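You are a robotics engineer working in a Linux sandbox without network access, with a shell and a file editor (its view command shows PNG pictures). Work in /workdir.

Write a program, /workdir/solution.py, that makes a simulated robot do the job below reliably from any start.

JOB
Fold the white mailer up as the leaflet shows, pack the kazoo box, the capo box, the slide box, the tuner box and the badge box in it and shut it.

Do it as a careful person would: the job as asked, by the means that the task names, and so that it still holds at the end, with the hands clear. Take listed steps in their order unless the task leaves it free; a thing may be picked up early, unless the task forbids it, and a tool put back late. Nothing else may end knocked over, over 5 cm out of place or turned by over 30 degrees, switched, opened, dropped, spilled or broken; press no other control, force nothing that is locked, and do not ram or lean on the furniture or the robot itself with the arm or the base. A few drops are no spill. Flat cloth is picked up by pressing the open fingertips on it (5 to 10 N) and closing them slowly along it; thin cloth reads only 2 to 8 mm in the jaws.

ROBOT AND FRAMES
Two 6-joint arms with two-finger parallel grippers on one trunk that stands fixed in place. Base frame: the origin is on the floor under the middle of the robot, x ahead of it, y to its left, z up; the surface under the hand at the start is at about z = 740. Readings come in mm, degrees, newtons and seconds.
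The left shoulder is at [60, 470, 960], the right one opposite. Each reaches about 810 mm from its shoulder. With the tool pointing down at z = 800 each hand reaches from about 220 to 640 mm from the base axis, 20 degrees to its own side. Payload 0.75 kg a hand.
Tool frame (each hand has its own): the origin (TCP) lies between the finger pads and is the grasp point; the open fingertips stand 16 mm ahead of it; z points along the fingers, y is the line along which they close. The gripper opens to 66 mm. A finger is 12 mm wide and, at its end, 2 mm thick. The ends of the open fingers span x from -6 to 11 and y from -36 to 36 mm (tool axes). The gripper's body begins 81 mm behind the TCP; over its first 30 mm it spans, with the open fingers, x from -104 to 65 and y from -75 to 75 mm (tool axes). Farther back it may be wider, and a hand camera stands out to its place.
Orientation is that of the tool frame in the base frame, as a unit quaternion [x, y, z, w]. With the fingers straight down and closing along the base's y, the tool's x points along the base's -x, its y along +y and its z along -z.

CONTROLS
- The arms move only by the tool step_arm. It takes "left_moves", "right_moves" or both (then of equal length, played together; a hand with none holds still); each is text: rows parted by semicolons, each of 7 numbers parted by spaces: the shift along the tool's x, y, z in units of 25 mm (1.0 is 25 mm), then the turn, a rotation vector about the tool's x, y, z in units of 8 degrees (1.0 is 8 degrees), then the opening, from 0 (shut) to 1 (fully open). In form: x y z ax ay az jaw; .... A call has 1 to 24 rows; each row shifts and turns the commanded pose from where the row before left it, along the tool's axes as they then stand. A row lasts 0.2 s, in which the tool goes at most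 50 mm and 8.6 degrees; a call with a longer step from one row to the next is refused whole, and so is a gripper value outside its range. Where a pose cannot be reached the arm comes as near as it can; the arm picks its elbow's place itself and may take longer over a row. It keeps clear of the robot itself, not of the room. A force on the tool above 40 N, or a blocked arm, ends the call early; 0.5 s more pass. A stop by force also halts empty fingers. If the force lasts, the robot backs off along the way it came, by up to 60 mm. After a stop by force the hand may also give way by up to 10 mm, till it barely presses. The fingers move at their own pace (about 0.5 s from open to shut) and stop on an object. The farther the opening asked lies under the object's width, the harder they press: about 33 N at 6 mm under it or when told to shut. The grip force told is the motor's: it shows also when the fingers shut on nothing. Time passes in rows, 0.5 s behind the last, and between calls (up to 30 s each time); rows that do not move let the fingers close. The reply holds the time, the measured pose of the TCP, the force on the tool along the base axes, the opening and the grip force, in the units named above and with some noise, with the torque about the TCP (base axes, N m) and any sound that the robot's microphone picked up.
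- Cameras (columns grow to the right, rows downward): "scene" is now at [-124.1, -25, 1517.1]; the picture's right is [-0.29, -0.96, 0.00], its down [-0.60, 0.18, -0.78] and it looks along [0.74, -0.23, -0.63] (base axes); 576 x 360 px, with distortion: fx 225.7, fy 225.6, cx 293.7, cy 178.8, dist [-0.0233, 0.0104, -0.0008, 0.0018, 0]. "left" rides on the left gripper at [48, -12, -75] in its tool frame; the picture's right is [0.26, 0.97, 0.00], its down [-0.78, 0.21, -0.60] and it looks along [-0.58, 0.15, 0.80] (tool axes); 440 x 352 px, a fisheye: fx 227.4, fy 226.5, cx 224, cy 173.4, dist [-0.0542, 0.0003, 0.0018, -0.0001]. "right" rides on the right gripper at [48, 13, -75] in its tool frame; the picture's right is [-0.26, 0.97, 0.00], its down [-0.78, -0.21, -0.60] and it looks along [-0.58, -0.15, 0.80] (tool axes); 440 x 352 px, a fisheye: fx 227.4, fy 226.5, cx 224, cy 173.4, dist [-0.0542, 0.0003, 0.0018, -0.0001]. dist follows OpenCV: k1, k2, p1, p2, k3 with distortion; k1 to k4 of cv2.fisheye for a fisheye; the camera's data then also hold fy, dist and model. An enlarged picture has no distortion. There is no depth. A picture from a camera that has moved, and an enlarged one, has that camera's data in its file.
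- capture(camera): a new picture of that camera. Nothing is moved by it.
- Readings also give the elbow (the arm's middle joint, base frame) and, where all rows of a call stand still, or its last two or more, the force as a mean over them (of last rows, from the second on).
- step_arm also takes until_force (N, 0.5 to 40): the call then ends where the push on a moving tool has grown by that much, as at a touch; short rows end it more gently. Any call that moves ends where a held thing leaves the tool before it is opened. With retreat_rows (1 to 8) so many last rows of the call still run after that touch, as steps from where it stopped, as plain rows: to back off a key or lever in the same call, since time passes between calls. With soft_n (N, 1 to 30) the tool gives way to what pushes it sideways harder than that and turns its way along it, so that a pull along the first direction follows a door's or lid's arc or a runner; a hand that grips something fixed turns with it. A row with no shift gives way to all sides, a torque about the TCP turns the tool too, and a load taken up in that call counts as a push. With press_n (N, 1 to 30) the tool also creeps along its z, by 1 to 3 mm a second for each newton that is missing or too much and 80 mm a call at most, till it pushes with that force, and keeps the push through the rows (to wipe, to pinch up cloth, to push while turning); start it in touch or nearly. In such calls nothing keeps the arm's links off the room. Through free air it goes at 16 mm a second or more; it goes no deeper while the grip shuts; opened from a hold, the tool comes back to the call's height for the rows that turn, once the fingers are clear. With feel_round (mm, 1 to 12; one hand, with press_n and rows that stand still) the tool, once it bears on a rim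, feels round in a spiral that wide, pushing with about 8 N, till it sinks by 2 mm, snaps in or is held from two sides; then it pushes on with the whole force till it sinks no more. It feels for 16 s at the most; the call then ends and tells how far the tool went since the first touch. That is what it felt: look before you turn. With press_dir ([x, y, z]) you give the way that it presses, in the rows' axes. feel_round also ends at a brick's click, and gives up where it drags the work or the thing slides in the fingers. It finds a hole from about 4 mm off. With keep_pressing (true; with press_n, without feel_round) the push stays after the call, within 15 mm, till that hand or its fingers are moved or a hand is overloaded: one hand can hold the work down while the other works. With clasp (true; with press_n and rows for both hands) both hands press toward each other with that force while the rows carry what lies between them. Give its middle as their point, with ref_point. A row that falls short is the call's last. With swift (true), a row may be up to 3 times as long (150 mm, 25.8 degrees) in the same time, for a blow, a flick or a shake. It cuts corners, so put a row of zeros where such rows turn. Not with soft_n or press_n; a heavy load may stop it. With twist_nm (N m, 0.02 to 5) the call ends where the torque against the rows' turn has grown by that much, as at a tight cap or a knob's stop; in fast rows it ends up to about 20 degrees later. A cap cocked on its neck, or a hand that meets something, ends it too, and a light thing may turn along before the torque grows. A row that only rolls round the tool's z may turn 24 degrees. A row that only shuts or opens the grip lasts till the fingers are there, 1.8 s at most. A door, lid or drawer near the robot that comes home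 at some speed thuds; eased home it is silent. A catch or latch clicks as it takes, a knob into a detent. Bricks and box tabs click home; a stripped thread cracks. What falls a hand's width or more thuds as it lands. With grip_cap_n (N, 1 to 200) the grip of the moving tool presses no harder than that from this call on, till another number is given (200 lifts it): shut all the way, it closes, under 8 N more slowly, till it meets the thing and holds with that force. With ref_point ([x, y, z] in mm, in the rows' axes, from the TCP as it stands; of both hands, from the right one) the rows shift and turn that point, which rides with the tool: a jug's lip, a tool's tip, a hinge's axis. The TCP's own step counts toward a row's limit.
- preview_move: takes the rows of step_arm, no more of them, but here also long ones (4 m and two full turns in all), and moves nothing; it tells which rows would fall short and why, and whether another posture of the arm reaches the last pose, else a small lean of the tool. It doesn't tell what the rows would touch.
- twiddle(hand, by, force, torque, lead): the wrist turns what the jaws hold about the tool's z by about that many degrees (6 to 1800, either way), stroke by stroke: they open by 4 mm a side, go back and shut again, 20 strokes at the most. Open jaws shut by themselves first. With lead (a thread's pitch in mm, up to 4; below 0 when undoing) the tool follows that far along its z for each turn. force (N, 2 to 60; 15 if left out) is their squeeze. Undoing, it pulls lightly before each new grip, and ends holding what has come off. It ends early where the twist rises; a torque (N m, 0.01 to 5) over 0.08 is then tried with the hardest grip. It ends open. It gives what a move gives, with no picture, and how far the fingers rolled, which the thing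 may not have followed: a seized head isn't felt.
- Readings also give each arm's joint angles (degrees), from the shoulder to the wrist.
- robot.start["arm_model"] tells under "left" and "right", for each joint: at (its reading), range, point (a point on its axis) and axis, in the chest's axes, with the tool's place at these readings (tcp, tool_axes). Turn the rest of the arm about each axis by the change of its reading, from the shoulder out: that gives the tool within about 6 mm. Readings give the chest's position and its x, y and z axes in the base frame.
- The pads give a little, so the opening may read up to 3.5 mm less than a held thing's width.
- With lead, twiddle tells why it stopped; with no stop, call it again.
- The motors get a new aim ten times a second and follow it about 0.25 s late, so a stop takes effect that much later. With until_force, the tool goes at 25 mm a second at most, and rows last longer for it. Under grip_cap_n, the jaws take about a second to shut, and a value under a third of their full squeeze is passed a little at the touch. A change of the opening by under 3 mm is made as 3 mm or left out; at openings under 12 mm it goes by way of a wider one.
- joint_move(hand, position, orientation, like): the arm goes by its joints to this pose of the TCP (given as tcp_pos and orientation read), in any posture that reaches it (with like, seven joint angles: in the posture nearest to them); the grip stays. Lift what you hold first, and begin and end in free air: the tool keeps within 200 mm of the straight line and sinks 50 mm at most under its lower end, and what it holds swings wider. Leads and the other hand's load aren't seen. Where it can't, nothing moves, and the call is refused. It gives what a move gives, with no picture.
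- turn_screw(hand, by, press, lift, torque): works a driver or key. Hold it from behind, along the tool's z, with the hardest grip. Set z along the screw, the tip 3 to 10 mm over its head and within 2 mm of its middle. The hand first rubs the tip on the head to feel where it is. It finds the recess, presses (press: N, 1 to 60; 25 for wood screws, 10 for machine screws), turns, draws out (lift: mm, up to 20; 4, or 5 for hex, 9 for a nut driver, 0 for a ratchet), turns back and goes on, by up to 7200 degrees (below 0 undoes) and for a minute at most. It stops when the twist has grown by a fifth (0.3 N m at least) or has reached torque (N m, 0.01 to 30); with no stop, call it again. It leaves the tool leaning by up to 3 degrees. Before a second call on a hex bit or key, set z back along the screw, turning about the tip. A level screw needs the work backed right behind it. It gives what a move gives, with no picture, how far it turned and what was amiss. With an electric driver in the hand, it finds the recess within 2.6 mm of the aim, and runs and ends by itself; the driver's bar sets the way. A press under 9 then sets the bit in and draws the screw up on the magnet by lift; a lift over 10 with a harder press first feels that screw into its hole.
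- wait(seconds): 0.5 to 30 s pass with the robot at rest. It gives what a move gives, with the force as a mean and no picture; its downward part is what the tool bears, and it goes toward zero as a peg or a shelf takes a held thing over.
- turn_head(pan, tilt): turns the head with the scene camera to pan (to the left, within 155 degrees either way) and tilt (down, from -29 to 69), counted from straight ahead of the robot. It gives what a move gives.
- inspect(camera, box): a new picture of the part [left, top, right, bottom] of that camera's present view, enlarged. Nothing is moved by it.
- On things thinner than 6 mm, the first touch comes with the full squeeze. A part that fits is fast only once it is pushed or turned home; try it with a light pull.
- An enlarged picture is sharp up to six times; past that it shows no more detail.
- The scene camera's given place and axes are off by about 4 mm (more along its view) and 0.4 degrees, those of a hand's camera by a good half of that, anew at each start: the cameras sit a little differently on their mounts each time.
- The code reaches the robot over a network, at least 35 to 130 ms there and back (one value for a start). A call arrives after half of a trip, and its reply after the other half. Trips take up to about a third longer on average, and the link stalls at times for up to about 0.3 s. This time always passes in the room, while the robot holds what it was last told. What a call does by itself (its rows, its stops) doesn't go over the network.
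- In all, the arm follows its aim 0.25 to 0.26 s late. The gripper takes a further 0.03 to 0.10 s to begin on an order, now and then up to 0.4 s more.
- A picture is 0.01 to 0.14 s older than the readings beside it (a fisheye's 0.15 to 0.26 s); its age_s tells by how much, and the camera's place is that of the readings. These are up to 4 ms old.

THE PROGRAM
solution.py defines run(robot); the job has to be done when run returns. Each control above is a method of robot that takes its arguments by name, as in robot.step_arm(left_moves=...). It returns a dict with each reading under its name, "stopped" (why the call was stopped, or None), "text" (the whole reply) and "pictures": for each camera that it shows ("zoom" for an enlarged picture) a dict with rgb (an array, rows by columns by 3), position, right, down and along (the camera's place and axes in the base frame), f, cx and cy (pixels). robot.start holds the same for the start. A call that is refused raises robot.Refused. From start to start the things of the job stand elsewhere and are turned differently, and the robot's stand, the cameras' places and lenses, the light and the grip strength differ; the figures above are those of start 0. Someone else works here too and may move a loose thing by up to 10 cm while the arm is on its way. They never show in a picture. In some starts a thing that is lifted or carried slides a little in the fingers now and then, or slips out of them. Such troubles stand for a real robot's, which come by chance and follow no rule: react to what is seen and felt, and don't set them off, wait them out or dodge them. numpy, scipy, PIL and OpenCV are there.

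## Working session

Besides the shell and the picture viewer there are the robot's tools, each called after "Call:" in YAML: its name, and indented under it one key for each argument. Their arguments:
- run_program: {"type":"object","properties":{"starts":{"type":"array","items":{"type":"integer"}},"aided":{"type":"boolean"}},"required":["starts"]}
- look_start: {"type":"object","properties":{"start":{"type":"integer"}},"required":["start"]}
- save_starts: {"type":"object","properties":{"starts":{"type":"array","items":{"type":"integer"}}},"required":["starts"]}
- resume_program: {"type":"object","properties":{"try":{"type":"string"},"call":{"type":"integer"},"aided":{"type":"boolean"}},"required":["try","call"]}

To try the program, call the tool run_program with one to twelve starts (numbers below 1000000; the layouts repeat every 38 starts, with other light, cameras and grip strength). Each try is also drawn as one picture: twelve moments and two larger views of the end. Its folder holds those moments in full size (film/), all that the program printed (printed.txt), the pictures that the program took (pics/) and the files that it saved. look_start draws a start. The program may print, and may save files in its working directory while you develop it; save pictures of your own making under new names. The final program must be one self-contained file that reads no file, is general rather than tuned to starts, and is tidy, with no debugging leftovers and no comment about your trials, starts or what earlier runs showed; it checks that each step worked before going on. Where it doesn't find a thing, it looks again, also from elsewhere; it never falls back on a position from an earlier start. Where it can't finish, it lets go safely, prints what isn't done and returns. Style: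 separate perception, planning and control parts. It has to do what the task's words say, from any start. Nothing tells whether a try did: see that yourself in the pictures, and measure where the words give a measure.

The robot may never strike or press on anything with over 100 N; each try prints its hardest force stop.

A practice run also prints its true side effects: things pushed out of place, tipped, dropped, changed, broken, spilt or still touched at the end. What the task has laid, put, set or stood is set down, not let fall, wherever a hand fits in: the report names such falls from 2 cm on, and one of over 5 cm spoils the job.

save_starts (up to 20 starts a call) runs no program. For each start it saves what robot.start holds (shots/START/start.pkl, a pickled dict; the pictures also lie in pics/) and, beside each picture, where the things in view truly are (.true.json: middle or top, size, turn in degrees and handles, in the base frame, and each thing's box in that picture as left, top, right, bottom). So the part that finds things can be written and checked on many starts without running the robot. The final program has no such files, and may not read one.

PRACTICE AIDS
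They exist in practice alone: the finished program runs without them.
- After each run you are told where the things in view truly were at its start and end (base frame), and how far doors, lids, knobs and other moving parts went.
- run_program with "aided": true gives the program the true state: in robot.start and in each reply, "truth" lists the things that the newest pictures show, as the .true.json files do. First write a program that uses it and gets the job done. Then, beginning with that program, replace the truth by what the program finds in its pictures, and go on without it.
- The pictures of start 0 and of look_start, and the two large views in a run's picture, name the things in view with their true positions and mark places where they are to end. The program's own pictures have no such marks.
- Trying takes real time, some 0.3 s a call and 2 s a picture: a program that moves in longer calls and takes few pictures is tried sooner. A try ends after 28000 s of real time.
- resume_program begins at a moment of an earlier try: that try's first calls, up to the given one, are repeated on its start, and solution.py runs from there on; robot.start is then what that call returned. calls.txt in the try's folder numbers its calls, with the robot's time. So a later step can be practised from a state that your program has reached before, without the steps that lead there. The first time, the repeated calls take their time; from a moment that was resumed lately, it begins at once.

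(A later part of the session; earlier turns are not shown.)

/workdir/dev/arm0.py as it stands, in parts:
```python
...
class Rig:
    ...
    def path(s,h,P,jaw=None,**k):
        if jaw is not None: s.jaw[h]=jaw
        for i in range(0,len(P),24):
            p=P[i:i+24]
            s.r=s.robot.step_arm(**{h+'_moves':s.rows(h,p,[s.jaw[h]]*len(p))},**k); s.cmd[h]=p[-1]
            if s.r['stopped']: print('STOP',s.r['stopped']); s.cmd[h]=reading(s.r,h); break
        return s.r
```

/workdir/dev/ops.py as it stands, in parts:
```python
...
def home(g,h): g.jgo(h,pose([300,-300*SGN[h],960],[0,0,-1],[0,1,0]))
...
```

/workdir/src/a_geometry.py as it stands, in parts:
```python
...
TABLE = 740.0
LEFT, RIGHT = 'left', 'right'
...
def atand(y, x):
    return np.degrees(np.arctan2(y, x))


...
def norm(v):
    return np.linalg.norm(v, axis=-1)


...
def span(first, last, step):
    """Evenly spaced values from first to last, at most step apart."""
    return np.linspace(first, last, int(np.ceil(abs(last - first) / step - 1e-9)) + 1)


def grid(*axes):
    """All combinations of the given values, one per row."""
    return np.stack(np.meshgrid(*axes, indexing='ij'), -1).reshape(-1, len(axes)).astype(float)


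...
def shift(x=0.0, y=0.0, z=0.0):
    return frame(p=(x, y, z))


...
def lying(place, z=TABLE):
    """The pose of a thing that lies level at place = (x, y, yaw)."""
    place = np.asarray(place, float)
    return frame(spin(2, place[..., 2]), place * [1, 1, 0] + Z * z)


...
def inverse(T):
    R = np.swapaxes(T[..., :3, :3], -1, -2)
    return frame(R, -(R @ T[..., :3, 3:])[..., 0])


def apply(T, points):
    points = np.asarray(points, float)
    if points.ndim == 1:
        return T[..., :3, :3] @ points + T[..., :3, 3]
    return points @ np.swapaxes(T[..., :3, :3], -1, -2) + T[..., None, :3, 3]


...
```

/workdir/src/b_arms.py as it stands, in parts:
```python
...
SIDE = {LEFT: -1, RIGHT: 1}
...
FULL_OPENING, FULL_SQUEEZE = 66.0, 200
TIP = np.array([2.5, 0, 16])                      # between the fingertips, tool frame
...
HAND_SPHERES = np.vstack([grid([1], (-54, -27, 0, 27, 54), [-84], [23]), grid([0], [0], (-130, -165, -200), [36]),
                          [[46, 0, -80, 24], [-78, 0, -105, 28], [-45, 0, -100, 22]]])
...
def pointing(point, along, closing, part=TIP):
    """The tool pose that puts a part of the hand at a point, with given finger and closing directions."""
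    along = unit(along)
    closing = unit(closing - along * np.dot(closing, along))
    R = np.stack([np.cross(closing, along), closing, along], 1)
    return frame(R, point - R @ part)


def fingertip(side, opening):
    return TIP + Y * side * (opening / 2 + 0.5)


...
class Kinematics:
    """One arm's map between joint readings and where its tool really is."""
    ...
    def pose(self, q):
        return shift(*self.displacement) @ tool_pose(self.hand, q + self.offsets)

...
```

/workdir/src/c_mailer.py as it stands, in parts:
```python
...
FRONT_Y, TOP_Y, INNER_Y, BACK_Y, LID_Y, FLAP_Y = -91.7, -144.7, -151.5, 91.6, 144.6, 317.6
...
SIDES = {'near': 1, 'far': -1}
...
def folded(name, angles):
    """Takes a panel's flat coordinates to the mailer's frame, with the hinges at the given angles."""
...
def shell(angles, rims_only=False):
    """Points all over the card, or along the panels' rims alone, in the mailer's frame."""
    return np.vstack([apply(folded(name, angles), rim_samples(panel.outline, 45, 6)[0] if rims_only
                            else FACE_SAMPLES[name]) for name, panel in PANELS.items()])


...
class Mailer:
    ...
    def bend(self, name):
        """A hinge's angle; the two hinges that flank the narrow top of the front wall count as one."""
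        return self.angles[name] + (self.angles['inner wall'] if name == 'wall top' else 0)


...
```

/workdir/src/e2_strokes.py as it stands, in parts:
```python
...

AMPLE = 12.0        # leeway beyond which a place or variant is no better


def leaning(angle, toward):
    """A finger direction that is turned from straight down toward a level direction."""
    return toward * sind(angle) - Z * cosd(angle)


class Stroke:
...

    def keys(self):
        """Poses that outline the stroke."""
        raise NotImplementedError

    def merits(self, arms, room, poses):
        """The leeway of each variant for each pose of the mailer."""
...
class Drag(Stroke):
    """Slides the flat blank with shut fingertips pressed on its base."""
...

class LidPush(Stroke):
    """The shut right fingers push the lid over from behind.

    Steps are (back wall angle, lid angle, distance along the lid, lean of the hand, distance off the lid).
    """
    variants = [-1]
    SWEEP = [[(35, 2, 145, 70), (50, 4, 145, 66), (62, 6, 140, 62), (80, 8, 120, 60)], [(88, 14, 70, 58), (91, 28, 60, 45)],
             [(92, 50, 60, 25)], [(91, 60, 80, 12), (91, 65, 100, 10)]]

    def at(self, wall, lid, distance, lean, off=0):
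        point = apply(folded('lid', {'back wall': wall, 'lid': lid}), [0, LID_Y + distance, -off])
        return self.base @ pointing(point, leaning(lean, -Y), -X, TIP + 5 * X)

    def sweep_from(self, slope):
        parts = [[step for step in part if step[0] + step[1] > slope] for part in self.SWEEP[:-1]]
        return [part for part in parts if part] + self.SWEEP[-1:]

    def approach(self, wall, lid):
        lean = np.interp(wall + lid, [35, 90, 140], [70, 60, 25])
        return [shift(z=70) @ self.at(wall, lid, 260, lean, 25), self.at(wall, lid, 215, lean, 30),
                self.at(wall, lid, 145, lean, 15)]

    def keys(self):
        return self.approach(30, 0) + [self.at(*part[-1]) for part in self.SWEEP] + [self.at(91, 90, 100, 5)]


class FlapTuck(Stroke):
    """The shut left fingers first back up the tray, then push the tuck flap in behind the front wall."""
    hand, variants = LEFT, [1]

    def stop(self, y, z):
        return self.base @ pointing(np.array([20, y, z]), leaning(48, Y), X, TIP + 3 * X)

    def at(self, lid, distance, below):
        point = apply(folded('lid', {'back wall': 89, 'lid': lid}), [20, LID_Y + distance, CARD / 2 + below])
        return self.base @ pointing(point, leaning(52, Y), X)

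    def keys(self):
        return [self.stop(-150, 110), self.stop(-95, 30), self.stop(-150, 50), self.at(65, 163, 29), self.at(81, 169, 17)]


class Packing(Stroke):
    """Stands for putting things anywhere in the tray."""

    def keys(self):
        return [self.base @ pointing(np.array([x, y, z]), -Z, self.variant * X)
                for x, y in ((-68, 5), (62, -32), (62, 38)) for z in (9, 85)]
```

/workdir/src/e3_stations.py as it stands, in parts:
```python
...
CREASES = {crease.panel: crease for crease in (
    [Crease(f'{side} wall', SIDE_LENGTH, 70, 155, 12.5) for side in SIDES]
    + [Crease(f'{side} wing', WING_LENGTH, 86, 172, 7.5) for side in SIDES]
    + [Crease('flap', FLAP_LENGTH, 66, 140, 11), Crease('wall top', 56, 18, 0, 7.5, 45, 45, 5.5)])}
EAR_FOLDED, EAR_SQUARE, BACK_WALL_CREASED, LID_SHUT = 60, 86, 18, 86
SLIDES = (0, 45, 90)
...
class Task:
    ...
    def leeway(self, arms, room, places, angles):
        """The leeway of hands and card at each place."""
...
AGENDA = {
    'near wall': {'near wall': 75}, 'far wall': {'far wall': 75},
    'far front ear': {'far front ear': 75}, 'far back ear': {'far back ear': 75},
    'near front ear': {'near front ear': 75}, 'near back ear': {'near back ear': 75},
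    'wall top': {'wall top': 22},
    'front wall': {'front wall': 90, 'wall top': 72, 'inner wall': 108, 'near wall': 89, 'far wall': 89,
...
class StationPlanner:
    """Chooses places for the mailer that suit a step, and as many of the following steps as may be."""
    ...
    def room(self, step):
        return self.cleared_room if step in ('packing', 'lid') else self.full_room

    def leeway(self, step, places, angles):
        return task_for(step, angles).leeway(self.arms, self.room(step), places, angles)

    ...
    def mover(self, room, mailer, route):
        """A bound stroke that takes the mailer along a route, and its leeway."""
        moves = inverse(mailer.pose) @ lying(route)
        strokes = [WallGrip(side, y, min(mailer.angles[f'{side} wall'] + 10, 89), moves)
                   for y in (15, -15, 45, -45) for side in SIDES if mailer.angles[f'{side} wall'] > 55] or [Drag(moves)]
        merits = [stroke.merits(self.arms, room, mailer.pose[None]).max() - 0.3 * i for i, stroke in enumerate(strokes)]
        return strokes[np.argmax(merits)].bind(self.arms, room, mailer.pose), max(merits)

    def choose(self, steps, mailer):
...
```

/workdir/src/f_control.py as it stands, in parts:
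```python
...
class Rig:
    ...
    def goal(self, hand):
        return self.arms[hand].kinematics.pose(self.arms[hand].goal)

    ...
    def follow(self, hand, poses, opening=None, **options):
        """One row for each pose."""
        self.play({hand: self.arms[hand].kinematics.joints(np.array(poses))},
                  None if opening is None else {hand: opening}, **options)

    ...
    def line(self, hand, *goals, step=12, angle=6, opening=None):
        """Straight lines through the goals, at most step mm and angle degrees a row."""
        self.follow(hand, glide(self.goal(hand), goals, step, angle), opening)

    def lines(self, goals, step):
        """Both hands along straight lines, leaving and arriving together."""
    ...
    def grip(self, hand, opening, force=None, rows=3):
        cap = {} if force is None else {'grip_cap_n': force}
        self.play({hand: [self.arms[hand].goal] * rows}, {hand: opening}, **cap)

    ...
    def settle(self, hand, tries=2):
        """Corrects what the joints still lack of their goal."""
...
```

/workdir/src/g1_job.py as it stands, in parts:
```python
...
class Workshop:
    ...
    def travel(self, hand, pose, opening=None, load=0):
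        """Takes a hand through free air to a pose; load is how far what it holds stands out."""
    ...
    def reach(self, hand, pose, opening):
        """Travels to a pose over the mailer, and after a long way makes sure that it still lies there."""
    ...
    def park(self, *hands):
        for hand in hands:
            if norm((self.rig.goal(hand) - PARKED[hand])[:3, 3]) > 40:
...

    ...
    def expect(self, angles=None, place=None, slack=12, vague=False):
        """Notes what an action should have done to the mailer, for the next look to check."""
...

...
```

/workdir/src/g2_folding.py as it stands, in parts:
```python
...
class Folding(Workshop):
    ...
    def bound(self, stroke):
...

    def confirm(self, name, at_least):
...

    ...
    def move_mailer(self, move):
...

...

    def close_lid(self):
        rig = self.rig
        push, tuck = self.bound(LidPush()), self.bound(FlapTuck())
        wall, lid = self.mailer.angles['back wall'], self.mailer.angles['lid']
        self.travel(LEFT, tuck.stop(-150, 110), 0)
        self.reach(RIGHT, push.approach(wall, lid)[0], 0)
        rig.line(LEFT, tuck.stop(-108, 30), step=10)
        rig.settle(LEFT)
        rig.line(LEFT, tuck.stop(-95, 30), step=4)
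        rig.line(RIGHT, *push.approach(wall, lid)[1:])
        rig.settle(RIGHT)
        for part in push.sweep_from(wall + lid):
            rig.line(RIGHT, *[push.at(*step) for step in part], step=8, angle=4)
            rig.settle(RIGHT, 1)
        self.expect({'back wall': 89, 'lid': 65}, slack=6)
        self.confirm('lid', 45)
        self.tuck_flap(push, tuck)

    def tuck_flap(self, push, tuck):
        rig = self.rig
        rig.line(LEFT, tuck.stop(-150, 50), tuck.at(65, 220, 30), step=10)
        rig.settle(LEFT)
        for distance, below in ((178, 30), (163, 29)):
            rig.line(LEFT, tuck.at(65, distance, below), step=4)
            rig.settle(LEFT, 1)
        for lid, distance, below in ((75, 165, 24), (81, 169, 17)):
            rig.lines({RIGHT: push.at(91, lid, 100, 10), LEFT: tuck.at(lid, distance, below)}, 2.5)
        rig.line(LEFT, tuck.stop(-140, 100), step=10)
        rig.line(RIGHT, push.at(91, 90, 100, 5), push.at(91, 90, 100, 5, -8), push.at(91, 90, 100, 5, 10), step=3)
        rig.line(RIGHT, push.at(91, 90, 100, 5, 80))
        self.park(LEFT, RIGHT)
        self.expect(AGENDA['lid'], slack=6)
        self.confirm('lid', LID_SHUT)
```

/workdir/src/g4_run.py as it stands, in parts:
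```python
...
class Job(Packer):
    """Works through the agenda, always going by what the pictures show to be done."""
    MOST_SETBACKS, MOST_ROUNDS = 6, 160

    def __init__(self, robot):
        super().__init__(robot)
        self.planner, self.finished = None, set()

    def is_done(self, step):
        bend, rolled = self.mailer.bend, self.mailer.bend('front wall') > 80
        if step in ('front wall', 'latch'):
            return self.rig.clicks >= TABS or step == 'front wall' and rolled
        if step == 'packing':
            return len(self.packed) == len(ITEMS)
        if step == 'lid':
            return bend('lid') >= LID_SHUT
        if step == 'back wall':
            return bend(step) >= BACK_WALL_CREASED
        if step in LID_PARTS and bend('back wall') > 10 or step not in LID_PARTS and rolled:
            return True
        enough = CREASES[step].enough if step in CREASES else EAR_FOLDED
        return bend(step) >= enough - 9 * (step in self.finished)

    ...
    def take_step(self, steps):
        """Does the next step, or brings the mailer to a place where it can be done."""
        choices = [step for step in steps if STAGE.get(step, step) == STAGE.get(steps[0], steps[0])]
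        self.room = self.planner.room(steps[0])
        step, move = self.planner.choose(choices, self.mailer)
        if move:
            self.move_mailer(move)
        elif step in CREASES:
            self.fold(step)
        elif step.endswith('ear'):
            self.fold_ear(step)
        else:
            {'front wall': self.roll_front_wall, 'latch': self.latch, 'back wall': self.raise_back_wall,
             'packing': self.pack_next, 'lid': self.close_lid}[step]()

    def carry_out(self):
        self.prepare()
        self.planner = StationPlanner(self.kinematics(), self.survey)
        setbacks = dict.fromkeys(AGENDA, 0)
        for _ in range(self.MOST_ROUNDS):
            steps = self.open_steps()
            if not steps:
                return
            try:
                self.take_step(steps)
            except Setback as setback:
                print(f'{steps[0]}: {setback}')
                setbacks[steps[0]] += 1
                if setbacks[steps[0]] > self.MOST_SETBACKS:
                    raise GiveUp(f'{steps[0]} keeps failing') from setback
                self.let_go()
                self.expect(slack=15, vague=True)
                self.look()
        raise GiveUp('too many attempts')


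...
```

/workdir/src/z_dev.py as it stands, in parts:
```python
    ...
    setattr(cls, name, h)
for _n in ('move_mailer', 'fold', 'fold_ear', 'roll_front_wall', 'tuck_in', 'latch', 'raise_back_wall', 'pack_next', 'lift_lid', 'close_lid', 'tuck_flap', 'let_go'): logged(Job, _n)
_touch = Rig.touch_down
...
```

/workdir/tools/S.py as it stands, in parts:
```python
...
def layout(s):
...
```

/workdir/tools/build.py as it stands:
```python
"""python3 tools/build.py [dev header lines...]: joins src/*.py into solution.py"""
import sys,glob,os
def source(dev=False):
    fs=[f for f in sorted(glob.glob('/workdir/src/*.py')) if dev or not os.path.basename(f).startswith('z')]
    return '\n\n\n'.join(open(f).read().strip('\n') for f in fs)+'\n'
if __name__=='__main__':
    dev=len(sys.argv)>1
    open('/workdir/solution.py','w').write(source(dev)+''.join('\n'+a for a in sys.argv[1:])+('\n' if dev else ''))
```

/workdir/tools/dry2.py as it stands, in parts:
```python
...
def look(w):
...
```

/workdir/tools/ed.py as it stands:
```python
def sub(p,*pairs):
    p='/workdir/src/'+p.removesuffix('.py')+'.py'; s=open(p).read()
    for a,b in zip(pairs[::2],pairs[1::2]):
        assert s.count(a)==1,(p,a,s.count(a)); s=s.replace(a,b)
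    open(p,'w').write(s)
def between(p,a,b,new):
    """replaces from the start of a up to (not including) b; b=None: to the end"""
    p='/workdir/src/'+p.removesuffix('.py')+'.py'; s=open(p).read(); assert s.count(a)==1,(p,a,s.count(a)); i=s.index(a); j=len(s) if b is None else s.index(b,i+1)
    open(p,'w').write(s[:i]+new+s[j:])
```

```bash
cd /workdir; python3 - <<'E'
import sys; sys.path.insert(0,'tools')
from ed import *
s=open('src/e2_strokes.py').read()
a=s.index('class LidPush'); b=s.index('class Packing')
s=s[:a]+'''class LidPush(Stroke):
    """The right fingers push the lid over from behind; in the end they part, and one of them backs up the tray.

    Steps are (back wall angle, lid angle, distance along the lid, lean of the hand, distance off the lid).
    """
    ALONG, HEEL = 12, 38
    RAISE = [(35, 2, 145, 70), (50, 4, 145, 66), (62, 6, 140, 62), (80, 8, 120, 60)]
    BEND, LOWER = [(88, 14, 70, 58), (91, 28, 60, 45)], [(92, 50, 58, 25), (91, 60, 55, 20)]

    def at(self, wall, lid, distance, lean, off=0, opening=0):
        point = apply(folded('lid', {'back wall': wall, 'lid': lid}), [self.ALONG, LID_Y + distance, -off])
        return self.base @ pointing(point, leaning(lean, -Y), self.variant * leaning(90 + lean, -Y),
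                                    fingertip(self.variant, opening))

    def astride(self, lid):
        """The open hand with one fingertip on the lid and the other against the back wall."""
        distances = span(40, 70, 0.25)
        ahead = apply(folded('lid', {'back wall': 90, 'lid': lid}), grid([0], LID_Y + distances, [0])) - [0, BACK_Y, self.HEEL]
        i = np.abs(norm(ahead) - FULL_OPENING - 1).argmin()
        return self.at(90, lid, distances[i], atand(ahead[i, 2], -ahead[i, 1]), opening=FULL_OPENING)

    def plan(self, wall, lid):
        """The poses of the approach, and the parts of the sweep. A creased lid is pushed at its hinge first."""
        if lid > LID_CREASED:
            wall = max(wall, 45)
            approach = [(wall, lid, 90, 60, 70), (wall, lid, 20, 60, 35), (wall, lid, 6, 60, 10)]
            sweep = [[(a, lid, 6, 60) for a in span(wall, 92, 10)], [(92, lid, 30, 45), *self.LOWER]]
        else:
            approach = [(wall, lid, 270, 70, 20), (wall, lid, 215, 70, 30), (wall, lid, 145, 70, 15)]
            sweep = [[step for step in self.RAISE if step[0] > min(wall + lid, 79)], self.BEND, self.LOWER]
        approach = [self.at(*step) for step in approach]
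        return [shift(z=60) @ approach[0], *approach], [[self.at(*step) for step in part] for part in sweep]

    def keys(self):
        approach, sweep = self.plan(30, 0)
        return approach + [part[-1] for part in sweep] + [self.astride(60), self.astride(82), shift(z=70) @ self.astride(82)]


class FlapTuck(Stroke):
    """The shut left fingers back up the tray, steer the tuck flap in behind the front wall and press the lid home.

    Steps are (lid angle, flap angle, distance down the flap).
    """
    hand, variants = LEFT, [1]
    STEER = [(60, 110, 26), (68, 112, 25), (74, 116, 24), (78, 116, 21), (82, 100, 14)]

    def point(self, y, z):
        return self.base @ pointing(np.array([LidPush.ALONG, y, z]), leaning(48, Y), X, TIP + 3 * X)

    def at(self, lid, flap, distance, off=0):
        point = apply(folded('flap', {'back wall': 90, 'lid': lid, 'flap': flap}), [LidPush.ALONG, FLAP_Y + distance, -off])
        return self.base @ pointing(point, leaning(52, Y), X, TIP + 3 * X)

    def keys(self):
        return [self.point(-150, 110), self.point(-95, 30), self.point(-150, 50), self.at(60, 60, 26, 25),
                self.at(*self.STEER[0]), self.at(*self.STEER[-1]), self.point(-58, 53)]


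'''+s[b:]
s=s.replace('''AMPLE = 12.0        # leeway beyond which a place or variant is no better
''','''AMPLE = 12.0        # leeway beyond which a place or variant is no better
LID_CREASED = 20
''')
s=s.replace('''    def keys(self):
        last = self.at(self.last_angle''','''    def keeps_off(self, card):
        """Drops the variants in which the hand's body would touch the card, and tells whether any are left."""
        clear = []
        for self.variant in self.variants:
            if (card.query(apply(self.at(), HAND_SPHERES[:, :3]))[0] > HAND_SPHERES[:, 3]).all():
                clear.append(self.variant)
        self.variants = clear
        return bool(clear)

    def keys(self):
        last = self.at(self.last_angle''')
open('src/e2_strokes.py','w').write(s)
sub('e3_stations','''                   for y in (15, -15, 45, -45) for side in SIDES if mailer.angles[f'{side} wall'] > 55] or [Drag(moves)]
''','''                   for y in (15, -15, 45, -45) for side in SIDES if mailer.angles[f'{side} wall'] > 55]
        card = cKDTree(shell(mailer.angles))
        strokes = [stroke for stroke in strokes if stroke.keeps_off(card)] or [Drag(moves)]
''')
s=open('src/g2_folding.py').read()
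a=s.index('    def close_lid')
s=s[:a]+'''    def close_lid(self):
        """Takes up the closing at the stage that the lid is found in."""
        push, tuck, angles = self.bound(LidPush()), self.bound(FlapTuck()), self.mailer.angles
        if angles['lid'] < LID_STUCK:
            self.swing_lid(push, tuck)
            self.tuck_flap(push, tuck)
        else:
            self.park(RIGHT)
            self.reach(LEFT, tuck.point(-150, 110), 0)
            if angles['flap'] < FLAP_TUCKED:
                return self.reopen_lid(tuck)
        self.press_lid(tuck)

    def swing_lid(self, push, tuck):
        """Brings the lid most of the way over, and ends with the tray between the two hands."""
        rig = self.rig
        approach, sweep = push.plan(self.mailer.angles['back wall'], self.mailer.angles['lid'])
        self.travel(LEFT, tuck.point(-150, 110), 0)
        self.reach(RIGHT, approach[0], 0)
        rig.line(LEFT, tuck.point(-108, 30), step=10)
        rig.settle(LEFT)
        rig.line(LEFT, tuck.point(-94, 30), step=4)
        rig.line(RIGHT, *approach[1:])
        rig.settle(RIGHT)
        self.expect({'back wall': 52, 'lid': 45}, slack=6)
        for part in sweep:
            rig.line(RIGHT, *part, step=8, angle=4)
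            rig.settle(RIGHT, 1)
        openings = span(0, FULL_OPENING, 8)
        rig.follow(RIGHT, [push.at(*push.LOWER[-1], opening=opening) for opening in openings], openings)
        rig.line(RIGHT, push.astride(60), step=4, angle=3)
        rig.settle(RIGHT)
        self.expect({'back wall': 90, 'lid': 60}, slack=6)
        self.confirm('lid', 45)

    def tuck_flap(self, push, tuck):
        rig, (lid, flap, distance) = self.rig, tuck.STEER[0]
        first = min(self.mailer.angles['flap'], 75) - 10
        rig.line(LEFT, tuck.point(-150, 50), tuck.at(lid, first, 70, 30), tuck.at(lid, first, distance, 12), step=10)
        rig.settle(LEFT)
        rig.line(LEFT, *[tuck.at(lid, angle, distance) for angle in span(first, flap, 15)], step=3)
        rig.settle(LEFT, 1)
        self.expect({'back wall': 52, 'lid': 45}, slack=8)
        for step in tuck.STEER[1:]:
            rig.lines({RIGHT: push.astride(step[0]), LEFT: tuck.at(*step)}, 2.5)
        rig.line(LEFT, tuck.point(-115, 85), tuck.point(-105, 112), step=10)

    def press_lid(self, tuck):
        rig = self.rig
        rig.line(LEFT, tuck.point(-58, 108), step=10)
        rig.settle(LEFT, 1)
        rig.line(LEFT, tuck.point(-58, 52), step=3)
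        rig.grip(LEFT, 0, rows=2)
        rig.line(LEFT, tuck.point(-70, 130))
        if rig.goal(RIGHT)[2, 3] < TABLE + 120:
            rig.line(RIGHT, shift(z=70) @ rig.goal(RIGHT) @ shift(z=-12))
        self.park(LEFT, RIGHT)
        self.expect(AGENDA['lid'], slack=8)
        self.confirm('lid', LID_SHUT)

    def reopen_lid(self, tuck):
        """Lifts the lid by a tuck flap that has stayed outside."""
        rig = self.rig
        rig.line(LEFT, tuck.point(-175, 45), tuck.point(-135, 24), tuck.point(-100, 24), step=8)
        rig.line(LEFT, tuck.point(-98, 90), tuck.point(-70, 150), tuck.point(-50, 175), tuck.point(-150, 175), step=6)
        self.park(LEFT)
        self.expect({'back wall': 52, 'lid': 48}, slack=15)
        self.look()
'''
open('src/g2_folding.py','w').write(s)
sub('e3_stations','EAR_FOLDED, EAR_SQUARE, BACK_WALL_CREASED, LID_SHUT = 60, 86, 18, 86','EAR_FOLDED, EAR_SQUARE, BACK_WALL_CREASED, LID_STUCK, LID_SHUT, FLAP_TUCKED = 60, 86, 18, 70, 86, 70')
sub('g4_run','''            return bend('lid') >= LID_SHUT
''','''            return bend('lid') >= LID_SHUT and bend('flap') >= FLAP_TUCKED
''','''            return bend(step) >= BACK_WALL_CREASED
''','''            return bend(step) >= BACK_WALL_CREASED or bend('lid') > LID_CREASED
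''','''MOST_SETBACKS, MOST_ROUNDS = 6, 160''','''MOST_SETBACKS, MOST_ROUNDS = 7, 160''',
'''        if move:
            self.move_mailer(move)
        elif step in CREASES:''','''        if move:
            return self.move_mailer(move)
        if step in CREASES:''',"""'lid': self.close_lid}[step]()
""","""'lid': self.close_lid}[step]()
        self.setbacks = 0
""","self.planner, self.finished = None, set()","self.planner, self.finished, self.setbacks = None, set(), 0",
"        setbacks = dict.fromkeys(AGENDA, 0)\n","","""                setbacks[steps[0]] += 1
                if setbacks[steps[0]] > self.MOST_SETBACKS:""","""                self.setbacks += 1
                if self.setbacks > self.MOST_SETBACKS:""")
sub('z_dev',"'close_lid', 'tuck_flap',","'close_lid', 'tuck_flap', 'press_lid', 'reopen_lid',")
E
cat tools/dd.sh; sed -n 1,60p tools/dry2.py
```

```text
#!/bin/bash
# dd.sh starts...: dry runs on two cores, one short line each
cd /workdir/tools; A=(); B=(); i=0; for s in "$@"; do if ((i++%2)); then B+=($s); else A+=($s); fi; done
(timeout 560 python3 dry2.py ${A[@]} > /tmp/o1 2>&1 & if ((${#B[@]})); then timeout 560 python3 dry2.py ${B[@]} > /tmp/o2 2>&1; else : > /tmp/o2; fi; wait)
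cat /tmp/o1 /tmp/o2 | sed 's/The mailer is folded, packed and shut./ok/' | uniq | awk '{printf "%s ",$0} /rows/{print ""}' | sed 's/  */ /g' | cut -c1-330 | sort -n
"""runs the job on the kinematic fake: every expectation comes true"""
from S import *
import S, fake
D='/tmp/dry'+sys.argv[1]; os.makedirs(D,exist_ok=True); os.chdir(D)
def prepare(w):
    p,w.survey,o=layout(s); w.room=Room(w.survey); w.mailer=Mailer(p); w.scene=Shot(w.rig.robot.start['pictures']['scene']); DEV['boxes']=o['boxes']
    for h in SIDE: w.rig.anchor(h); w.rig.line(h, shift(290 - w.rig.goal(h)[0, 3], -60 * SIDE[h], 30) @ w.rig.goal(h), step=30)
    w.park(RIGHT,LEFT)
def look(w):
    w.doubt=Doubt()
def locate(w,item):
    if item.name not in w.boxes:
        t=start(s)[1][item.name]; w.boxes[item.name]=Box(item,lying([*t['centre'][:2],t['yaw']],749),np.array(item.size,float))
    return w.boxes[item.name]
Workshop.locate=locate; Packer.check_held=lambda *a:None
Job.MOST_ROUNDS=90; Folding.seat_tabs=lambda w,s:setattr(w.rig,'clicks',2); Folding.level=lambda *a:-2.3; Job.prepare=prepare; Workshop.look=look; Rig.settle=lambda *a:None; Rig.pose=Rig.goal; Job.take_step=S._take
_nm=StationPlanner.next_move
def nm(self,step,m):
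    r=_nm(self,step,m); note("move?",step,r and (round(r.worth,1),round(r.leeway,1),type(r.stroke).__name__,getattr(r.stroke,"name",""),r.stroke.variant,r.stroke.merits(self.arms,self.room(step),m.pose[None]).max().round(1),r.stroke.bind(self.arms,self.room(step),m.pose) and "")); return r
StationPlanner.next_move=nm
for s in map(int,sys.argv[1:]):
    if os.path.exists('notes.txt'): os.remove('notes.txt')
    r=fake.Fake(s); t=time.time(); DEV['n']=0; print(s,end=' '); run(r); print('  ',' '.join(l.split()[3][0]+l.split()[5] for l in open('notes.txt') if l.startswith('  pick')),'rows',r.rows,'calls',DEV['n'],'%.0fs'%(time.time()-t),flush=True)
```

```bash
cd /workdir; sed -i 's/^Job.MOST_ROUNDS=90;/Rig.touch_down=lambda *a:(-2.,15.); Job.MOST_ROUNDS=90;/' tools/dry2.py; cat > tools/t13.py <<'E'
from S import *
for s in map(int,sys.argv[1:]):
    p,sv,o=layout(s); arms={h:Kinematics(h) for h in SIDE}; pl=StationPlanner(arms,sv); A=Mailer(p).angles
    for k in list(AGENDA)[:-1]: A.update(AGENDA[k])
    l=pl.leeway('lid',pl.PLACES,A); k=pl.leeway('packing',pl.PLACES,A); b=pl.leeway('back wall',pl.PLACES,{**A,'back wall':0})
    i=l.argmax(); print(s,'best %.1f'%l.max(),pl.PLACES[i],'n>4:',(l>4).sum(),'with pack',((l>4)&(k>4)).sum(),'with bw',((l>1)&(k>1)&(b>1)).sum(), LidPush().merits(arms,pl.room('lid'),lying(pl.PLACES[i:i+1])),FlapTuck().merits(arms,pl.room('lid'),lying(pl.PLACES[i:i+1])))
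E
cd tools; python3 t13.py 0 6 7 11 21 24 3 15 30
```

```text
0 best 7.5 [ 455. -165.  184.] n>4: 16 with pack 16 with bw 44 [[ 11.8 -14.3]] [[7.5]]
6 best 7.2 [ 320. -240.  178.] n>4: 63 with pack 35 with bw 0 [[ 9.7 -9.1]] [[7.2]]
7 best 7.2 [ 320. -240.  178.] n>4: 218 with pack 179 with bw 123 [[ 9.7 -9.1]] [[7.2]]
11 best 10.5 [ 410. -180.  184.] n>4: 238 with pack 178 with bw 124 [[ 11.5 -12.1]] [[10.5]]
21 best 9.4 [ 320. -240.  178.] n>4: 94 with pack 76 with bw 53 [[ 9.7 -9.1]] [[9.4]]
24 best 12.0 [ 350. -210.  178.] n>4: 372 with pack 312 with bw 131 [[ 12.  -14.1]] [[12.]]
3 best 7.2 [ 335. -240.  178.] n>4: 105 with pack 104 with bw 99 [[ 9.7 -8.6]] [[7.2]]
15 best 7.2 [ 350. -225.  178.] n>4: 314 with pack 271 with bw 126 [[ 11.4 -11.2]] [[7.2]]
30 best 12.0 [ 320. -210.  178.] n>4: 302 with pack 263 with bw 45 [[ 12.  -15.3]] [[12.]]
```

```bash
cd /workdir; python3 tools/build.py "resumed('072_start0',952,'072_start11',1061,'072_start21',930)" "only(2)" "film('close_lid',['back wall','lid','flap','wall top'],7,24)"
```

```text
(no output)
```

Call:
resume_program:
  try: "072_start11"
  call: 1061
  aided: true

```text
start 11: the program ran to its end; ended at 1863 s after 66 calls; force stops 0; side effects: none; picture: runs/078_start11/film.png
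truly, at the start (base frame, mm): white mailer middle [455.0, -205.0, 741.0], turned 173.0 degrees; kazoo box middle [346.0, 184.0, 760.0], turned 80.0 degrees; white mailer inside top [455.0, -206.0, 743.0], turned 173.0 degrees; capo box middle [417.0, 167.0, 759.0], turned 72.0 degrees; slide box middle [488.0, 149.0, 761.0], turned 82.0 degrees; tuner box middle [553.0, 89.0, 760.0], turned 74.0 degrees; badge box middle [573.0, 174.0, 758.0], turned 81.0 degrees; white mailer right side middle [323.0, -188.0, 741.0], turned to 0.0 degrees (shut 90.0, open 0.0); white mailer right front ear middle [338.0, -71.0, 741.0], turned to -0.0 degrees (shut 90.0, open 0.0); order board middle [461.0, 156.0, 744.0], turned 77.0 degrees; white mailer front wall middle [470.0, -87.0, 741.0], turned to -0.0 degrees (shut 90.0, open 0.0); white mailer right back ear middle [309.0, -304.0, 741.0], turned to 0.0 degrees (shut 90.0, open 0.0); white mailer wall top middle [474.0, -58.0, 741.0], turned to -0.0 degrees (shut 90.0, open 0.0); white mailer inner wall middle [478.0, -28.0, 741.0], turned to -0.0 degrees (shut 90.0, open 0.0); white mailer back wall middle [441.0, -322.0, 741.0], turned to -0.0 degrees (shut 90.0, open 0.0); white mailer left side middle [588.0, -221.0, 741.0], turned to 0.0 degrees (shut 90.0, open 0.0)
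truly, at the end (base frame, mm): white mailer middle [469.0, -129.0, 741.0], turned -170.0 degrees; kazoo box middle [529.0, -123.0, 754.0], turned 100.0 degrees; white mailer inside top [469.0, -131.0, 743.0], turned -170.0 degrees; capo box middle [477.0, -158.0, 753.0], turned 100.0 degrees; badge box middle [464.0, -95.0, 752.0], turned -81.0 degrees
truly, parts that move: white mailer right side turns from 90 (shut) to 0 (open) degrees: 0 at the start, 0 to 89.5 on the way, 89.5 at the end; white mailer right front ear turns from 90 (shut) to 0 (open) degrees: -0 at the start, -0 to 89.7 on the way, 89.6 at the end; white mailer front wall turns from 90 (shut) to 0 (open) degrees: -0 at the start, -0 to 90.1 on the way, 89.6 at the end; white mailer right back ear turns from 90 (shut) to 0 (open) degrees: 0 at the start, 0 to 90.5 on the way, 89.5 at the end; white mailer wall top turns from 90 (shut) to 0 (open) degrees: -0 at the start, -0 to 79.9 on the way, 79.8 at the end; white mailer inner wall turns from 90 (shut) to 0 (open) degrees: -0 at the start, -0 to 99.3 on the way, 99.3 at the end; white mailer back wall turns from 90 (shut) to 0 (open) degrees: -0 at the start, -0 to 90.5 on the way, 87.6 at the end; white mailer left side turns from 90 (shut) to 0 (open) degrees: 0 at the start, 0 to 89.5 on the way, 89.5 at the end
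The mailer is folded, packed and shut.
```

```bash
cd /workdir; for r in 078; do head -40 runs/$r*/notes.txt | cut -c1-170; done
```

```text
resumed 072_start11 1061
close_lid @1061 t=1772
  look 1064 (465,-139,190.4) FW=90 wt=80 iw=99 bw=30 fl=66 nw=89 nwg=93 nfe=90 nbe=88 fw=89 fwg=88 ffe=90 fbe=89 
    1076 at [ 471. -147.] yaw 190 tilt 0 bw=90 l=31 fl=66 wt=80 l [ 12. -93.  28.] F[ 1. -4.  3.] r [ 11.  64. 111.] F[-1.  3. -3.]
    1079 at [ 471. -147.] yaw 190 tilt 0 bw=90 l=60 fl=66 wt=80 l [ 12. -93.  28.] F[ 2. -4.  2.] r [11. 41. 87.] F[10.  4.  3.]
    1082 at [ 471. -147.] yaw 190 tilt 0 bw=90 l=64 fl=66 wt=80 l [ 12. -93.  27.] F[ 2. -3.  3.] r [11. 69. 72.] F[-8. -3.  0.]
    1084 at [ 471. -146.] yaw 190 tilt 0 bw=90 l=57 fl=66 wt=80 l [ 11. -93.  27.] F[ 0. -4.  1.] r [ 8. 73. 63.] F[-1.  5.  7.]
  look 1087 (465,-141,190.2) bw=90 l=57 nbe=90 
tuck_flap @1088 t=1820
    1090 at [ 464. -136.] yaw 190 tilt 0 bw=90 l=60 fl=66 wt=80 l [ 14. -89. 141.] F[ 7. -9.  3.] r [15. 60. 58.] F[0. 1. 5.]
    1094 at [ 464. -136.] yaw 190 tilt 0 bw=90 l=61 fl=128 wt=80 l [  9. -71. 111.] F[  6. -15.   3.] r [16. 61. 58.] F[-1.  3.  7.]
    1097 at [ 467. -133.] yaw 190 tilt 0 bw=90 l=63 fl=130 wt=80 l [ 11. -73.  91.] F[-1.  1.  2.] r [11. 59. 59.] F[ 2.  4. -1.]
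    1099 at [ 468. -132.] yaw 190 tilt 0 bw=90 l=69 fl=130 wt=80 l [ 11. -76.  73.] F[ 3. -5.  2.] r [10. 58. 57.] F[ 0.  5. -1.]
    1101 at [ 468. -132.] yaw 190 tilt 0 bw=90 l=73 fl=132 wt=80 l [ 10. -77.  66.] F[-2.  1.  1.] r [11. 57. 55.] F[3. 6. 1.]
    1103 at [ 469. -130.] yaw 190 tilt 0 bw=90 l=76 fl=127 wt=80 l [ 11. -84.  60.] F[-5.  8. -7.] r [ 9. 55. 55.] F[-1.  4.  1.]
    1105 at [ 469. -129.] yaw 190 tilt 0 bw=90 l=76 fl=97 wt=80 l [  14. -106.  112.] F[ 1. -1. -5.] r [10. 52. 55.] F[-1.  2. -0.]
press_lid @1105 t=1840
    1107 at [ 469. -129.] yaw 190 tilt 0 bw=90 l=76 fl=97 wt=80 l [ 14. -60. 108.] F[  7. -10.   2.] r [10. 51. 56.] F[-2. -0. -1.]
    1110 at [ 469. -129.] yaw 190 tilt 0 bw=89 l=93 fl=87 wt=80 l [ 11. -58.  55.] F[ 6. -9.  5.] r [10. 50. 57.] F[-1. -0. -1.]
    1112 at [ 469. -129.] yaw 190 tilt 0 bw=89 l=93 fl=87 wt=80 l [ 11. -58.  55.] F[ 5. -8.  6.] r [10. 50. 57.] F[-2.  0. -2.]
    1114 at [ 469. -129.] yaw 190 tilt 0 bw=88 l=92 fl=88 wt=80 l [ 14. -71. 128.] F[-7. 12. -4.] r [10. 50. 57.] F[-1.  0. -2.]
    1116 at [ 469. -129.] yaw 190 tilt 0 bw=88 l=92 fl=88 wt=80 l [ 13. -72. 129.] F[-5.  9. -4.] r [ 15.  56. 128.] F[ 1. -0. -5.]
    1118 at [ 469. -129.] yaw 190 tilt 0 bw=88 l=92 wt=80 l [  -2. -645.  295.] F[-8.  1.  2.] r [ 14.  56. 131.] F[-2. -1. -4.]
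    1120 at [ 469. -129.] yaw 190 tilt 0 bw=88 l=92 wt=80 l [  53. -700.  304.] F[-6. -0.  3.] r [ 14.  56. 131.] F[-2. -2. -4.]
    1122 at [ 469. -129.] yaw 190 tilt 0  l [  55. -701.  303.] F[-6.  0.  2.] r [253. 365. 305.] F[-7.  3.  2.]
  look 1123 (464,-125,190.4) bw=88 l=92 fl=88 
let_go @1127 t=1862
end 1127 cpu 4
```

```bash
cd /workdir; python3 - <<'E'
import sys; sys.path.insert(0,'tools')
from ed import *
sub('e2_strokes','''    def plan(self, wall, lid):''','''    def felt_at(self, pose):
        """Takes the back wall to be where the rear fingertip has met it."""
        heel = apply(inverse(self.base) @ pose, fingertip(-self.variant, FULL_OPENING))
        self.base = self.base @ shift(y=heel[1] - BACK_Y - 2)

    def plan(self, wall, lid):''','''- [0, BACK_Y, self.HEEL]''','''- [0, BACK_Y + 2, self.HEEL]''',
'''    def keys(self):
        return [self.point(-150, 110), self.point(-95, 30)''','''    def felt_at(self, pose):
        """Takes the front wall to be where the fingertips have met it."""
        self.base = self.base @ shift(y=apply(inverse(self.base) @ pose, TIP + 3 * X)[1] - FRONT_Y + 2)

    def keys(self):
        return [self.point(-150, 110), self.point(-95, 30)''')
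sub('g2_folding','''        rig.line(RIGHT, push.astride(60), step=4, angle=3)
        rig.settle(RIGHT)
''','''        rig.line(RIGHT, push.astride(60), shift(*-5 * push.base[:3, 1]) @ push.astride(60), step=4, angle=3)
        push.felt_at(rig.pose(RIGHT))
        tuck.felt_at(rig.pose(LEFT))
        rig.line(RIGHT, push.astride(60))
''','''push.astride(step[0])''','''push.astride(step[0] + 2)''')
E
python3 tools/build.py "resumed('072_start0',952,'072_start11',1061,'072_start21',930)" "only(2)" "film('close_lid',['back wall','lid','flap','wall top'],7,24)"
```

```text
(no output)
```

Call:
resume_program:
  try: "072_start11"
  call: 1061
  aided: true

```text
start 11: the program ran to its end; ended at 1862 s after 66 calls; force stops 0; side effects: none; picture: runs/079_start11/film.png
truly, at the start (base frame, mm): white mailer middle [455.0, -205.0, 741.0], turned 173.0 degrees; kazoo box middle [346.0, 184.0, 760.0], turned 80.0 degrees; white mailer inside top [455.0, -206.0, 743.0], turned 173.0 degrees; capo box middle [417.0, 167.0, 759.0], turned 72.0 degrees; slide box middle [488.0, 149.0, 761.0], turned 82.0 degrees; tuner box middle [553.0, 89.0, 760.0], turned 74.0 degrees; badge box middle [573.0, 174.0, 758.0], turned 81.0 degrees; white mailer right side middle [323.0, -188.0, 741.0], turned to 0.0 degrees (shut 90.0, open 0.0); white mailer right front ear middle [338.0, -71.0, 741.0], turned to -0.0 degrees (shut 90.0, open 0.0); order board middle [461.0, 156.0, 744.0], turned 77.0 degrees; white mailer front wall middle [470.0, -87.0, 741.0], turned to -0.0 degrees (shut 90.0, open 0.0); white mailer right back ear middle [309.0, -304.0, 741.0], turned to 0.0 degrees (shut 90.0, open 0.0); white mailer wall top middle [474.0,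 -58.0, 741.0], turned to -0.0 degrees (shut 90.0, open 0.0); white mailer inner wall middle [478.0, -28.0, 741.0], turned to -0.0 degrees (shut 90.0, open 0.0); white mailer back wall middle [441.0, -322.0, 741.0], turned to -0.0 degrees (shut 90.0, open 0.0); white mailer left side middle [588.0, -221.0, 741.0], turned to 0.0 degrees (shut 90.0, open 0.0)
truly, at the end (base frame, mm): white mailer middle [473.0, -140.0, 741.0], turned -170.0 degrees; kazoo box middle [533.0, -133.0, 754.0], turned 100.0 degrees; white mailer inside top [473.0, -142.0, 743.0], turned -170.0 degrees; capo box middle [481.0, -169.0, 753.0], turned 100.0 degrees; badge box middle [468.0, -106.0, 752.0], turned -81.0 degrees
truly, parts that move: white mailer right side turns from 90 (shut) to 0 (open) degrees: 0 at the start, 0 to 89.5 on the way, 89.5 at the end; white mailer right front ear turns from 90 (shut) to 0 (open) degrees: -0 at the start, -0 to 89.6 on the way, 89.6 at the end; white mailer front wall turns from 90 (shut) to 0 (open) degrees: -0 at the start, -0 to 89.9 on the way, 89.6 at the end; white mailer right back ear turns from 90 (shut) to 0 (open) degrees: 0 at the start, 0 to 90.1 on the way, 89.4 at the end; white mailer wall top turns from 90 (shut) to 0 (open) degrees: -0 at the start, -0 to 79.9 on the way, 79.8 at the end; white mailer inner wall turns from 90 (shut) to 0 (open) degrees: -0 at the start, -0 to 99.4 on the way, 99.3 at the end; white mailer back wall turns from 90 (shut) to 0 (open) degrees: -0 at the start, -0 to 90.5 on the way, 87.5 at the end; white mailer left side turns from 90 (shut) to 0 (open) degrees: 0 at the start, 0 to 89.5 on the way, 89.5 at the end
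The mailer is folded, packed and shut.
```

Call:
resume_program:
  try: "072_start0"
  call: 952
  aided: true

```text
start 0: the program ran to its end; ended at 1730 s after 63 calls; force stops 0; side effects: none; picture: runs/080_start0/film.png
truly, at the start (base frame, mm): white mailer middle [492.0, -301.0, 741.0], turned -165.0 degrees; kazoo box middle [610.0, 35.0, 760.0], turned -129.0 degrees; white mailer inside top [492.0, -303.0, 743.0], turned -165.0 degrees; capo box middle [556.0, 84.0, 759.0], turned -136.0 degrees; slide box middle [501.0, 133.0, 761.0], turned -127.0 degrees; tuner box middle [473.0, 217.0, 760.0], turned -135.0 degrees; badge box middle [414.0, 151.0, 758.0], turned -128.0 degrees; white mailer right front ear middle [333.0, -222.0, 741.0], turned to -0.0 degrees (shut 90.0, open 0.0); white mailer inner wall middle [446.0, -130.0, 741.0], turned to -0.0 degrees (shut 90.0, open 0.0); white mailer wall top middle [453.0, -158.0, 741.0], turned to -0.0 degrees (shut 90.0, open 0.0); white mailer front wall middle [461.0, -187.0, 741.0], turned to -0.0 degrees (shut 90.0, open 0.0); order board middle [522.0, 114.0, 744.0], turned -132.0 degrees; white mailer right side middle [363.0, -335.0, 741.0], turned to 0.0 degrees (shut 90.0, open 0.0); white mailer left front ear middle [590.0, -153.0, 741.0], turned to -0.0 degrees (shut 90.0, open 0.0); white mailer right back ear middle [393.0, -449.0, 741.0], turned to 0.0 degrees (shut 90.0, open 0.0); white mailer left side middle [620.0, -267.0, 741.0], turned to 0.0 degrees (shut 90.0, open 0.0)
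truly, at the end (base frame, mm): white mailer middle [483.0, -170.0, 741.0], turned -178.0 degrees; kazoo box middle [549.0, -171.0, 754.0], turned -89.0 degrees; white mailer inside top [483.0, -171.0, 743.0], turned -178.0 degrees; capo box middle [491.0, -201.0, 753.0], turned -88.0 degrees; white mailer right back ear middle [409.0, -261.0, 768.0], turned to 89.8 degrees (shut 90.0, open 0.0); white mailer back wall middle [487.0, -261.0, 768.0], turned to 90.2 degrees (shut 90.0, open 0.0)
truly, parts that move: white mailer right front ear turns from 90 (shut) to 0 (open) degrees: -0 at the start, -0 to 90 on the way, 89.6 at the end; white mailer inner wall turns from 90 (shut) to 0 (open) degrees: -0 at the start, -0 to 97.7 on the way, 97.7 at the end; white mailer wall top turns from 90 (shut) to 0 (open) degrees: -0 at the start, -0 to 81.5 on the way, 81.5 at the end; white mailer front wall turns from 90 (shut) to 0 (open) degrees: -0 at the start, -0 to 89.6 on the way, 89.5 at the end; white mailer right side turns from 90 (shut) to 0 (open) degrees: 0 at the start, 0 to 89.4 on the way, 89.4 at the end; white mailer left front ear turns from 90 (shut) to 0 (open) degrees: -0 at the start, -0 to -0 on the way, -0 at the end; white mailer right back ear turns from 90 (shut) to 0 (open) degrees: 0 at the start, 0 to 90.1 on the way, 89.8 at the end; white mailer left side turns from 90 (shut) to 0 (open) degrees: 0 at the start, 0 to 89.4 on the way, 89.4 at the end
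The mailer is folded, packed and shut.
```

```bash
cd /workdir; for r in 079 080; do sed -n 4,22p runs/$r*/notes.txt | cut -c1-170;  tail -3 runs/$r*/notes.txt; done
```

```text
    1077 at [ 471. -146.] yaw 190 tilt 0 bw=90 l=31 fl=66 wt=80 l [ 11. -93.  27.] F[ 2. -4.  3.] r [ 12.  63. 111.] F[ 2.  2. -2.]
    1080 at [ 471. -146.] yaw 190 tilt 0 bw=90 l=59 fl=66 wt=80 l [ 11. -93.  26.] F[ 1. -3.  2.] r [11. 42. 89.] F[11.  5.  4.]
    1083 at [ 472. -147.] yaw 190 tilt 0 bw=90 l=63 fl=66 wt=80 l [ 11. -93.  26.] F[ 1. -3.  2.] r [10. 70. 73.] F[-8. -3.  0.]
    1085 at [ 472. -145.] yaw 190 tilt 0 bw=90 l=59 fl=66 wt=80 l [  9. -94.  25.] F[ 1. -6.  2.] r [ 7. 71. 61.] F[3. 9. 7.]
  look 1087 (466,-141,190.1) bw=90 l=59 nbe=90 
tuck_flap @1088 t=1819
    1090 at [ 471. -145.] yaw 190 tilt 0 bw=90 l=59 fl=66 wt=80 l [ 17. -88. 140.] F[ 6. -8.  2.] r [12. 70. 60.] F[-3. -0.  1.]
    1094 at [ 471. -145.] yaw 190 tilt 0 bw=90 l=60 fl=110 wt=80 l [ 11. -67. 113.] F[  6. -13.   3.] r [12. 70. 60.] F[-1.  1.  1.]
    1097 at [ 473. -144.] yaw 190 tilt 0 bw=90 l=67 fl=117 wt=80 l [ 10. -72.  90.] F[-2. -0.  3.] r [10. 69. 58.] F[ 3.  5. -1.]
    1099 at [ 474. -144.] yaw 190 tilt 0 bw=90 l=72 fl=118 wt=80 l [ 10. -74.  75.] F[-2.  0.  2.] r [ 8. 67. 57.] F[ 1.  4. -2.]
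    1101 at [ 474. -144.] yaw 190 tilt 0 bw=90 l=76 fl=118 wt=80 l [ 10. -76.  66.] F[-2. -0.  3.] r [ 8. 66. 55.] F[ 1.  4. -2.]
    1103 at [ 474. -143.] yaw 190 tilt 0 bw=90 l=80 fl=109 wt=80 l [ 11. -82.  62.] F[-7.  8. -4.] r [ 7. 64. 53.] F[1. 4. 1.]
    1105 at [ 474. -143.] yaw 190 tilt 0 bw=90 l=80 fl=96 wt=80 l [  14. -106.  111.] F[ 0. -1. -5.] r [ 7. 61. 54.] F[ 4.  2. -1.]
press_lid @1105 t=1840
    1107 at [ 474. -142.] yaw 190 tilt 0 bw=90 l=80 fl=96 wt=80 l [ 15. -59. 107.] F[  7. -11.   2.] r [ 7. 61. 55.] F[ 3.  2. -1.]
    1110 at [ 474. -142.] yaw 190 tilt 0 bw=90 l=92 fl=89 wt=80 l [ 11. -58.  54.] F[  6. -10.   5.] r [ 6. 60. 55.] F[ 2.  2. -2.]
    1112 at [ 474. -142.] yaw 190 tilt 0 bw=90 l=92 fl=89 wt=80 l [ 11. -57.  55.] F[ 7. -9.  6.] r [ 6. 60. 55.] F[ 1.  2. -0.]
    1114 at [ 474. -141.] yaw 190 tilt 0 bw=90 l=92 fl=89 wt=80 l [ 14. -71. 127.] F[-6.  9. -5.] r [ 6. 60. 55.] F[ 1.  2. -1.]
    1116 at [ 473. -140.] yaw 190 tilt 0 bw=88 l=91 fl=88 wt=80 l [ 14. -71. 128.] F[-6. 11. -4.] r [ 12.  64. 130.] F[ 1. -0. -5.]
  look 1123 (468,-136,190.4) bw=88 l=91 fl=88 
let_go @1127 t=1862
end 1127 cpu 4
    968 at [ 482. -172.] yaw 182 tilt 0 bw=90 l=30 fl=70 wt=81 l [ 10. -95.  25.] F[ 2. -4.  2.] r [ 11.  65. 109.] F[ 2.  4. -2.]
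    971 at [ 482. -172.] yaw 182 tilt 0 bw=90 l=61 fl=70 wt=81 l [ 11. -95.  25.] F[ 3. -3.  2.] r [12. 43. 84.] F[7. 4. 3.]
    974 at [ 482. -172.] yaw 182 tilt 0 bw=90 l=61 fl=70 wt=81 l [ 11. -95.  24.] F[ 2. -2.  3.] r [10. 72. 74.] F[-8. -3. -0.]
    976 at [ 483. -170.] yaw 182 tilt 0 bw=90 l=61 fl=70 wt=81 l [  9. -97.  24.] F[ 1. -5.  2.] r [10. 71. 59.] F[7. 7. 7.]
  look 978 (486,-174,182.3) bw=90 l=62 nbe=90 fbe=90 
tuck_flap @979 t=1689
    981 at [ 483. -170.] yaw 182 tilt 0 bw=90 l=61 fl=70 wt=82 l [ 14. -92. 137.] F[ 9. -9.  0.] r [14. 70. 58.] F[-6. -1. -1.]
    983 at [ 483. -170.] yaw 182 tilt 0 bw=90 l=62 fl=104 wt=82 l [  9. -72. 113.] F[ 10. -13.   2.] r [14. 70. 58.] F[-4. -0. -1.]
    986 at [ 483. -170.] yaw 182 tilt 0 bw=90 l=67 fl=110 wt=82 l [ 11. -76.  90.] F[-1. -0.  3.] r [11. 67. 58.] F[ 2.  3. -1.]
    988 at [ 483. -170.] yaw 182 tilt 0 bw=90 l=72 fl=112 wt=82 l [ 12. -78.  73.] F[-2.  1.  2.] r [11. 66. 57.] F[2. 4. 0.]
    990 at [ 483. -170.] yaw 182 tilt 0 bw=90 l=75 fl=111 wt=82 l [ 12. -80.  65.] F[-2. -0.  2.] r [ 9. 64. 56.] F[ 6.  4. -2.]
    992 at [ 483. -170.] yaw 182 tilt 0 bw=90 l=80 fl=101 wt=82 l [ 13. -86.  61.] F[-11.  10.  -5.] r [ 9. 63. 54.] F[9. 5. 4.]
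    994 at [ 483. -170.] yaw 182 tilt 0 bw=90 l=80 fl=96 wt=82 l [  16. -108.  110.] F[ 1. -1. -5.] r [ 9. 63. 53.] F[7. 5. 4.]
press_lid @994 t=1708
    996 at [ 483. -170.] yaw 182 tilt 0 bw=90 l=80 fl=96 wt=82 l [ 16. -62. 104.] F[ 10. -12.   1.] r [ 9. 63. 53.] F[7. 4. 4.]
    999 at [ 483. -170.] yaw 182 tilt 0 bw=90 l=91 fl=89 wt=82 l [ 12. -60.  56.] F[ 5. -6.  4.] r [10. 62. 52.] F[5. 3. 2.]
    1001 at [ 483. -170.] yaw 182 tilt 0 bw=90 l=91 fl=89 wt=82 l [ 12. -60.  56.] F[ 5. -5.  5.] r [ 9. 62. 52.] F[4. 3. 2.]
    1003 at [ 483. -170.] yaw 182 tilt 0 bw=90 l=92 fl=89 wt=82 l [ 16. -75. 126.] F[-7.  8. -4.] r [ 9. 62. 52.] F[3. 2. 4.]
    1005 at [ 483. -170.] yaw 182 tilt 0 bw=90 l=92 fl=89 wt=82 l [ 15. -75. 126.] F[-6.  6. -3.] r [ 12.  67. 129.] F[ 1.  0. -4.]
  look 1012 (486,-174,182.3) l=92 fl=89 
let_go @1015 t=1730
end 1015 cpu 4
```

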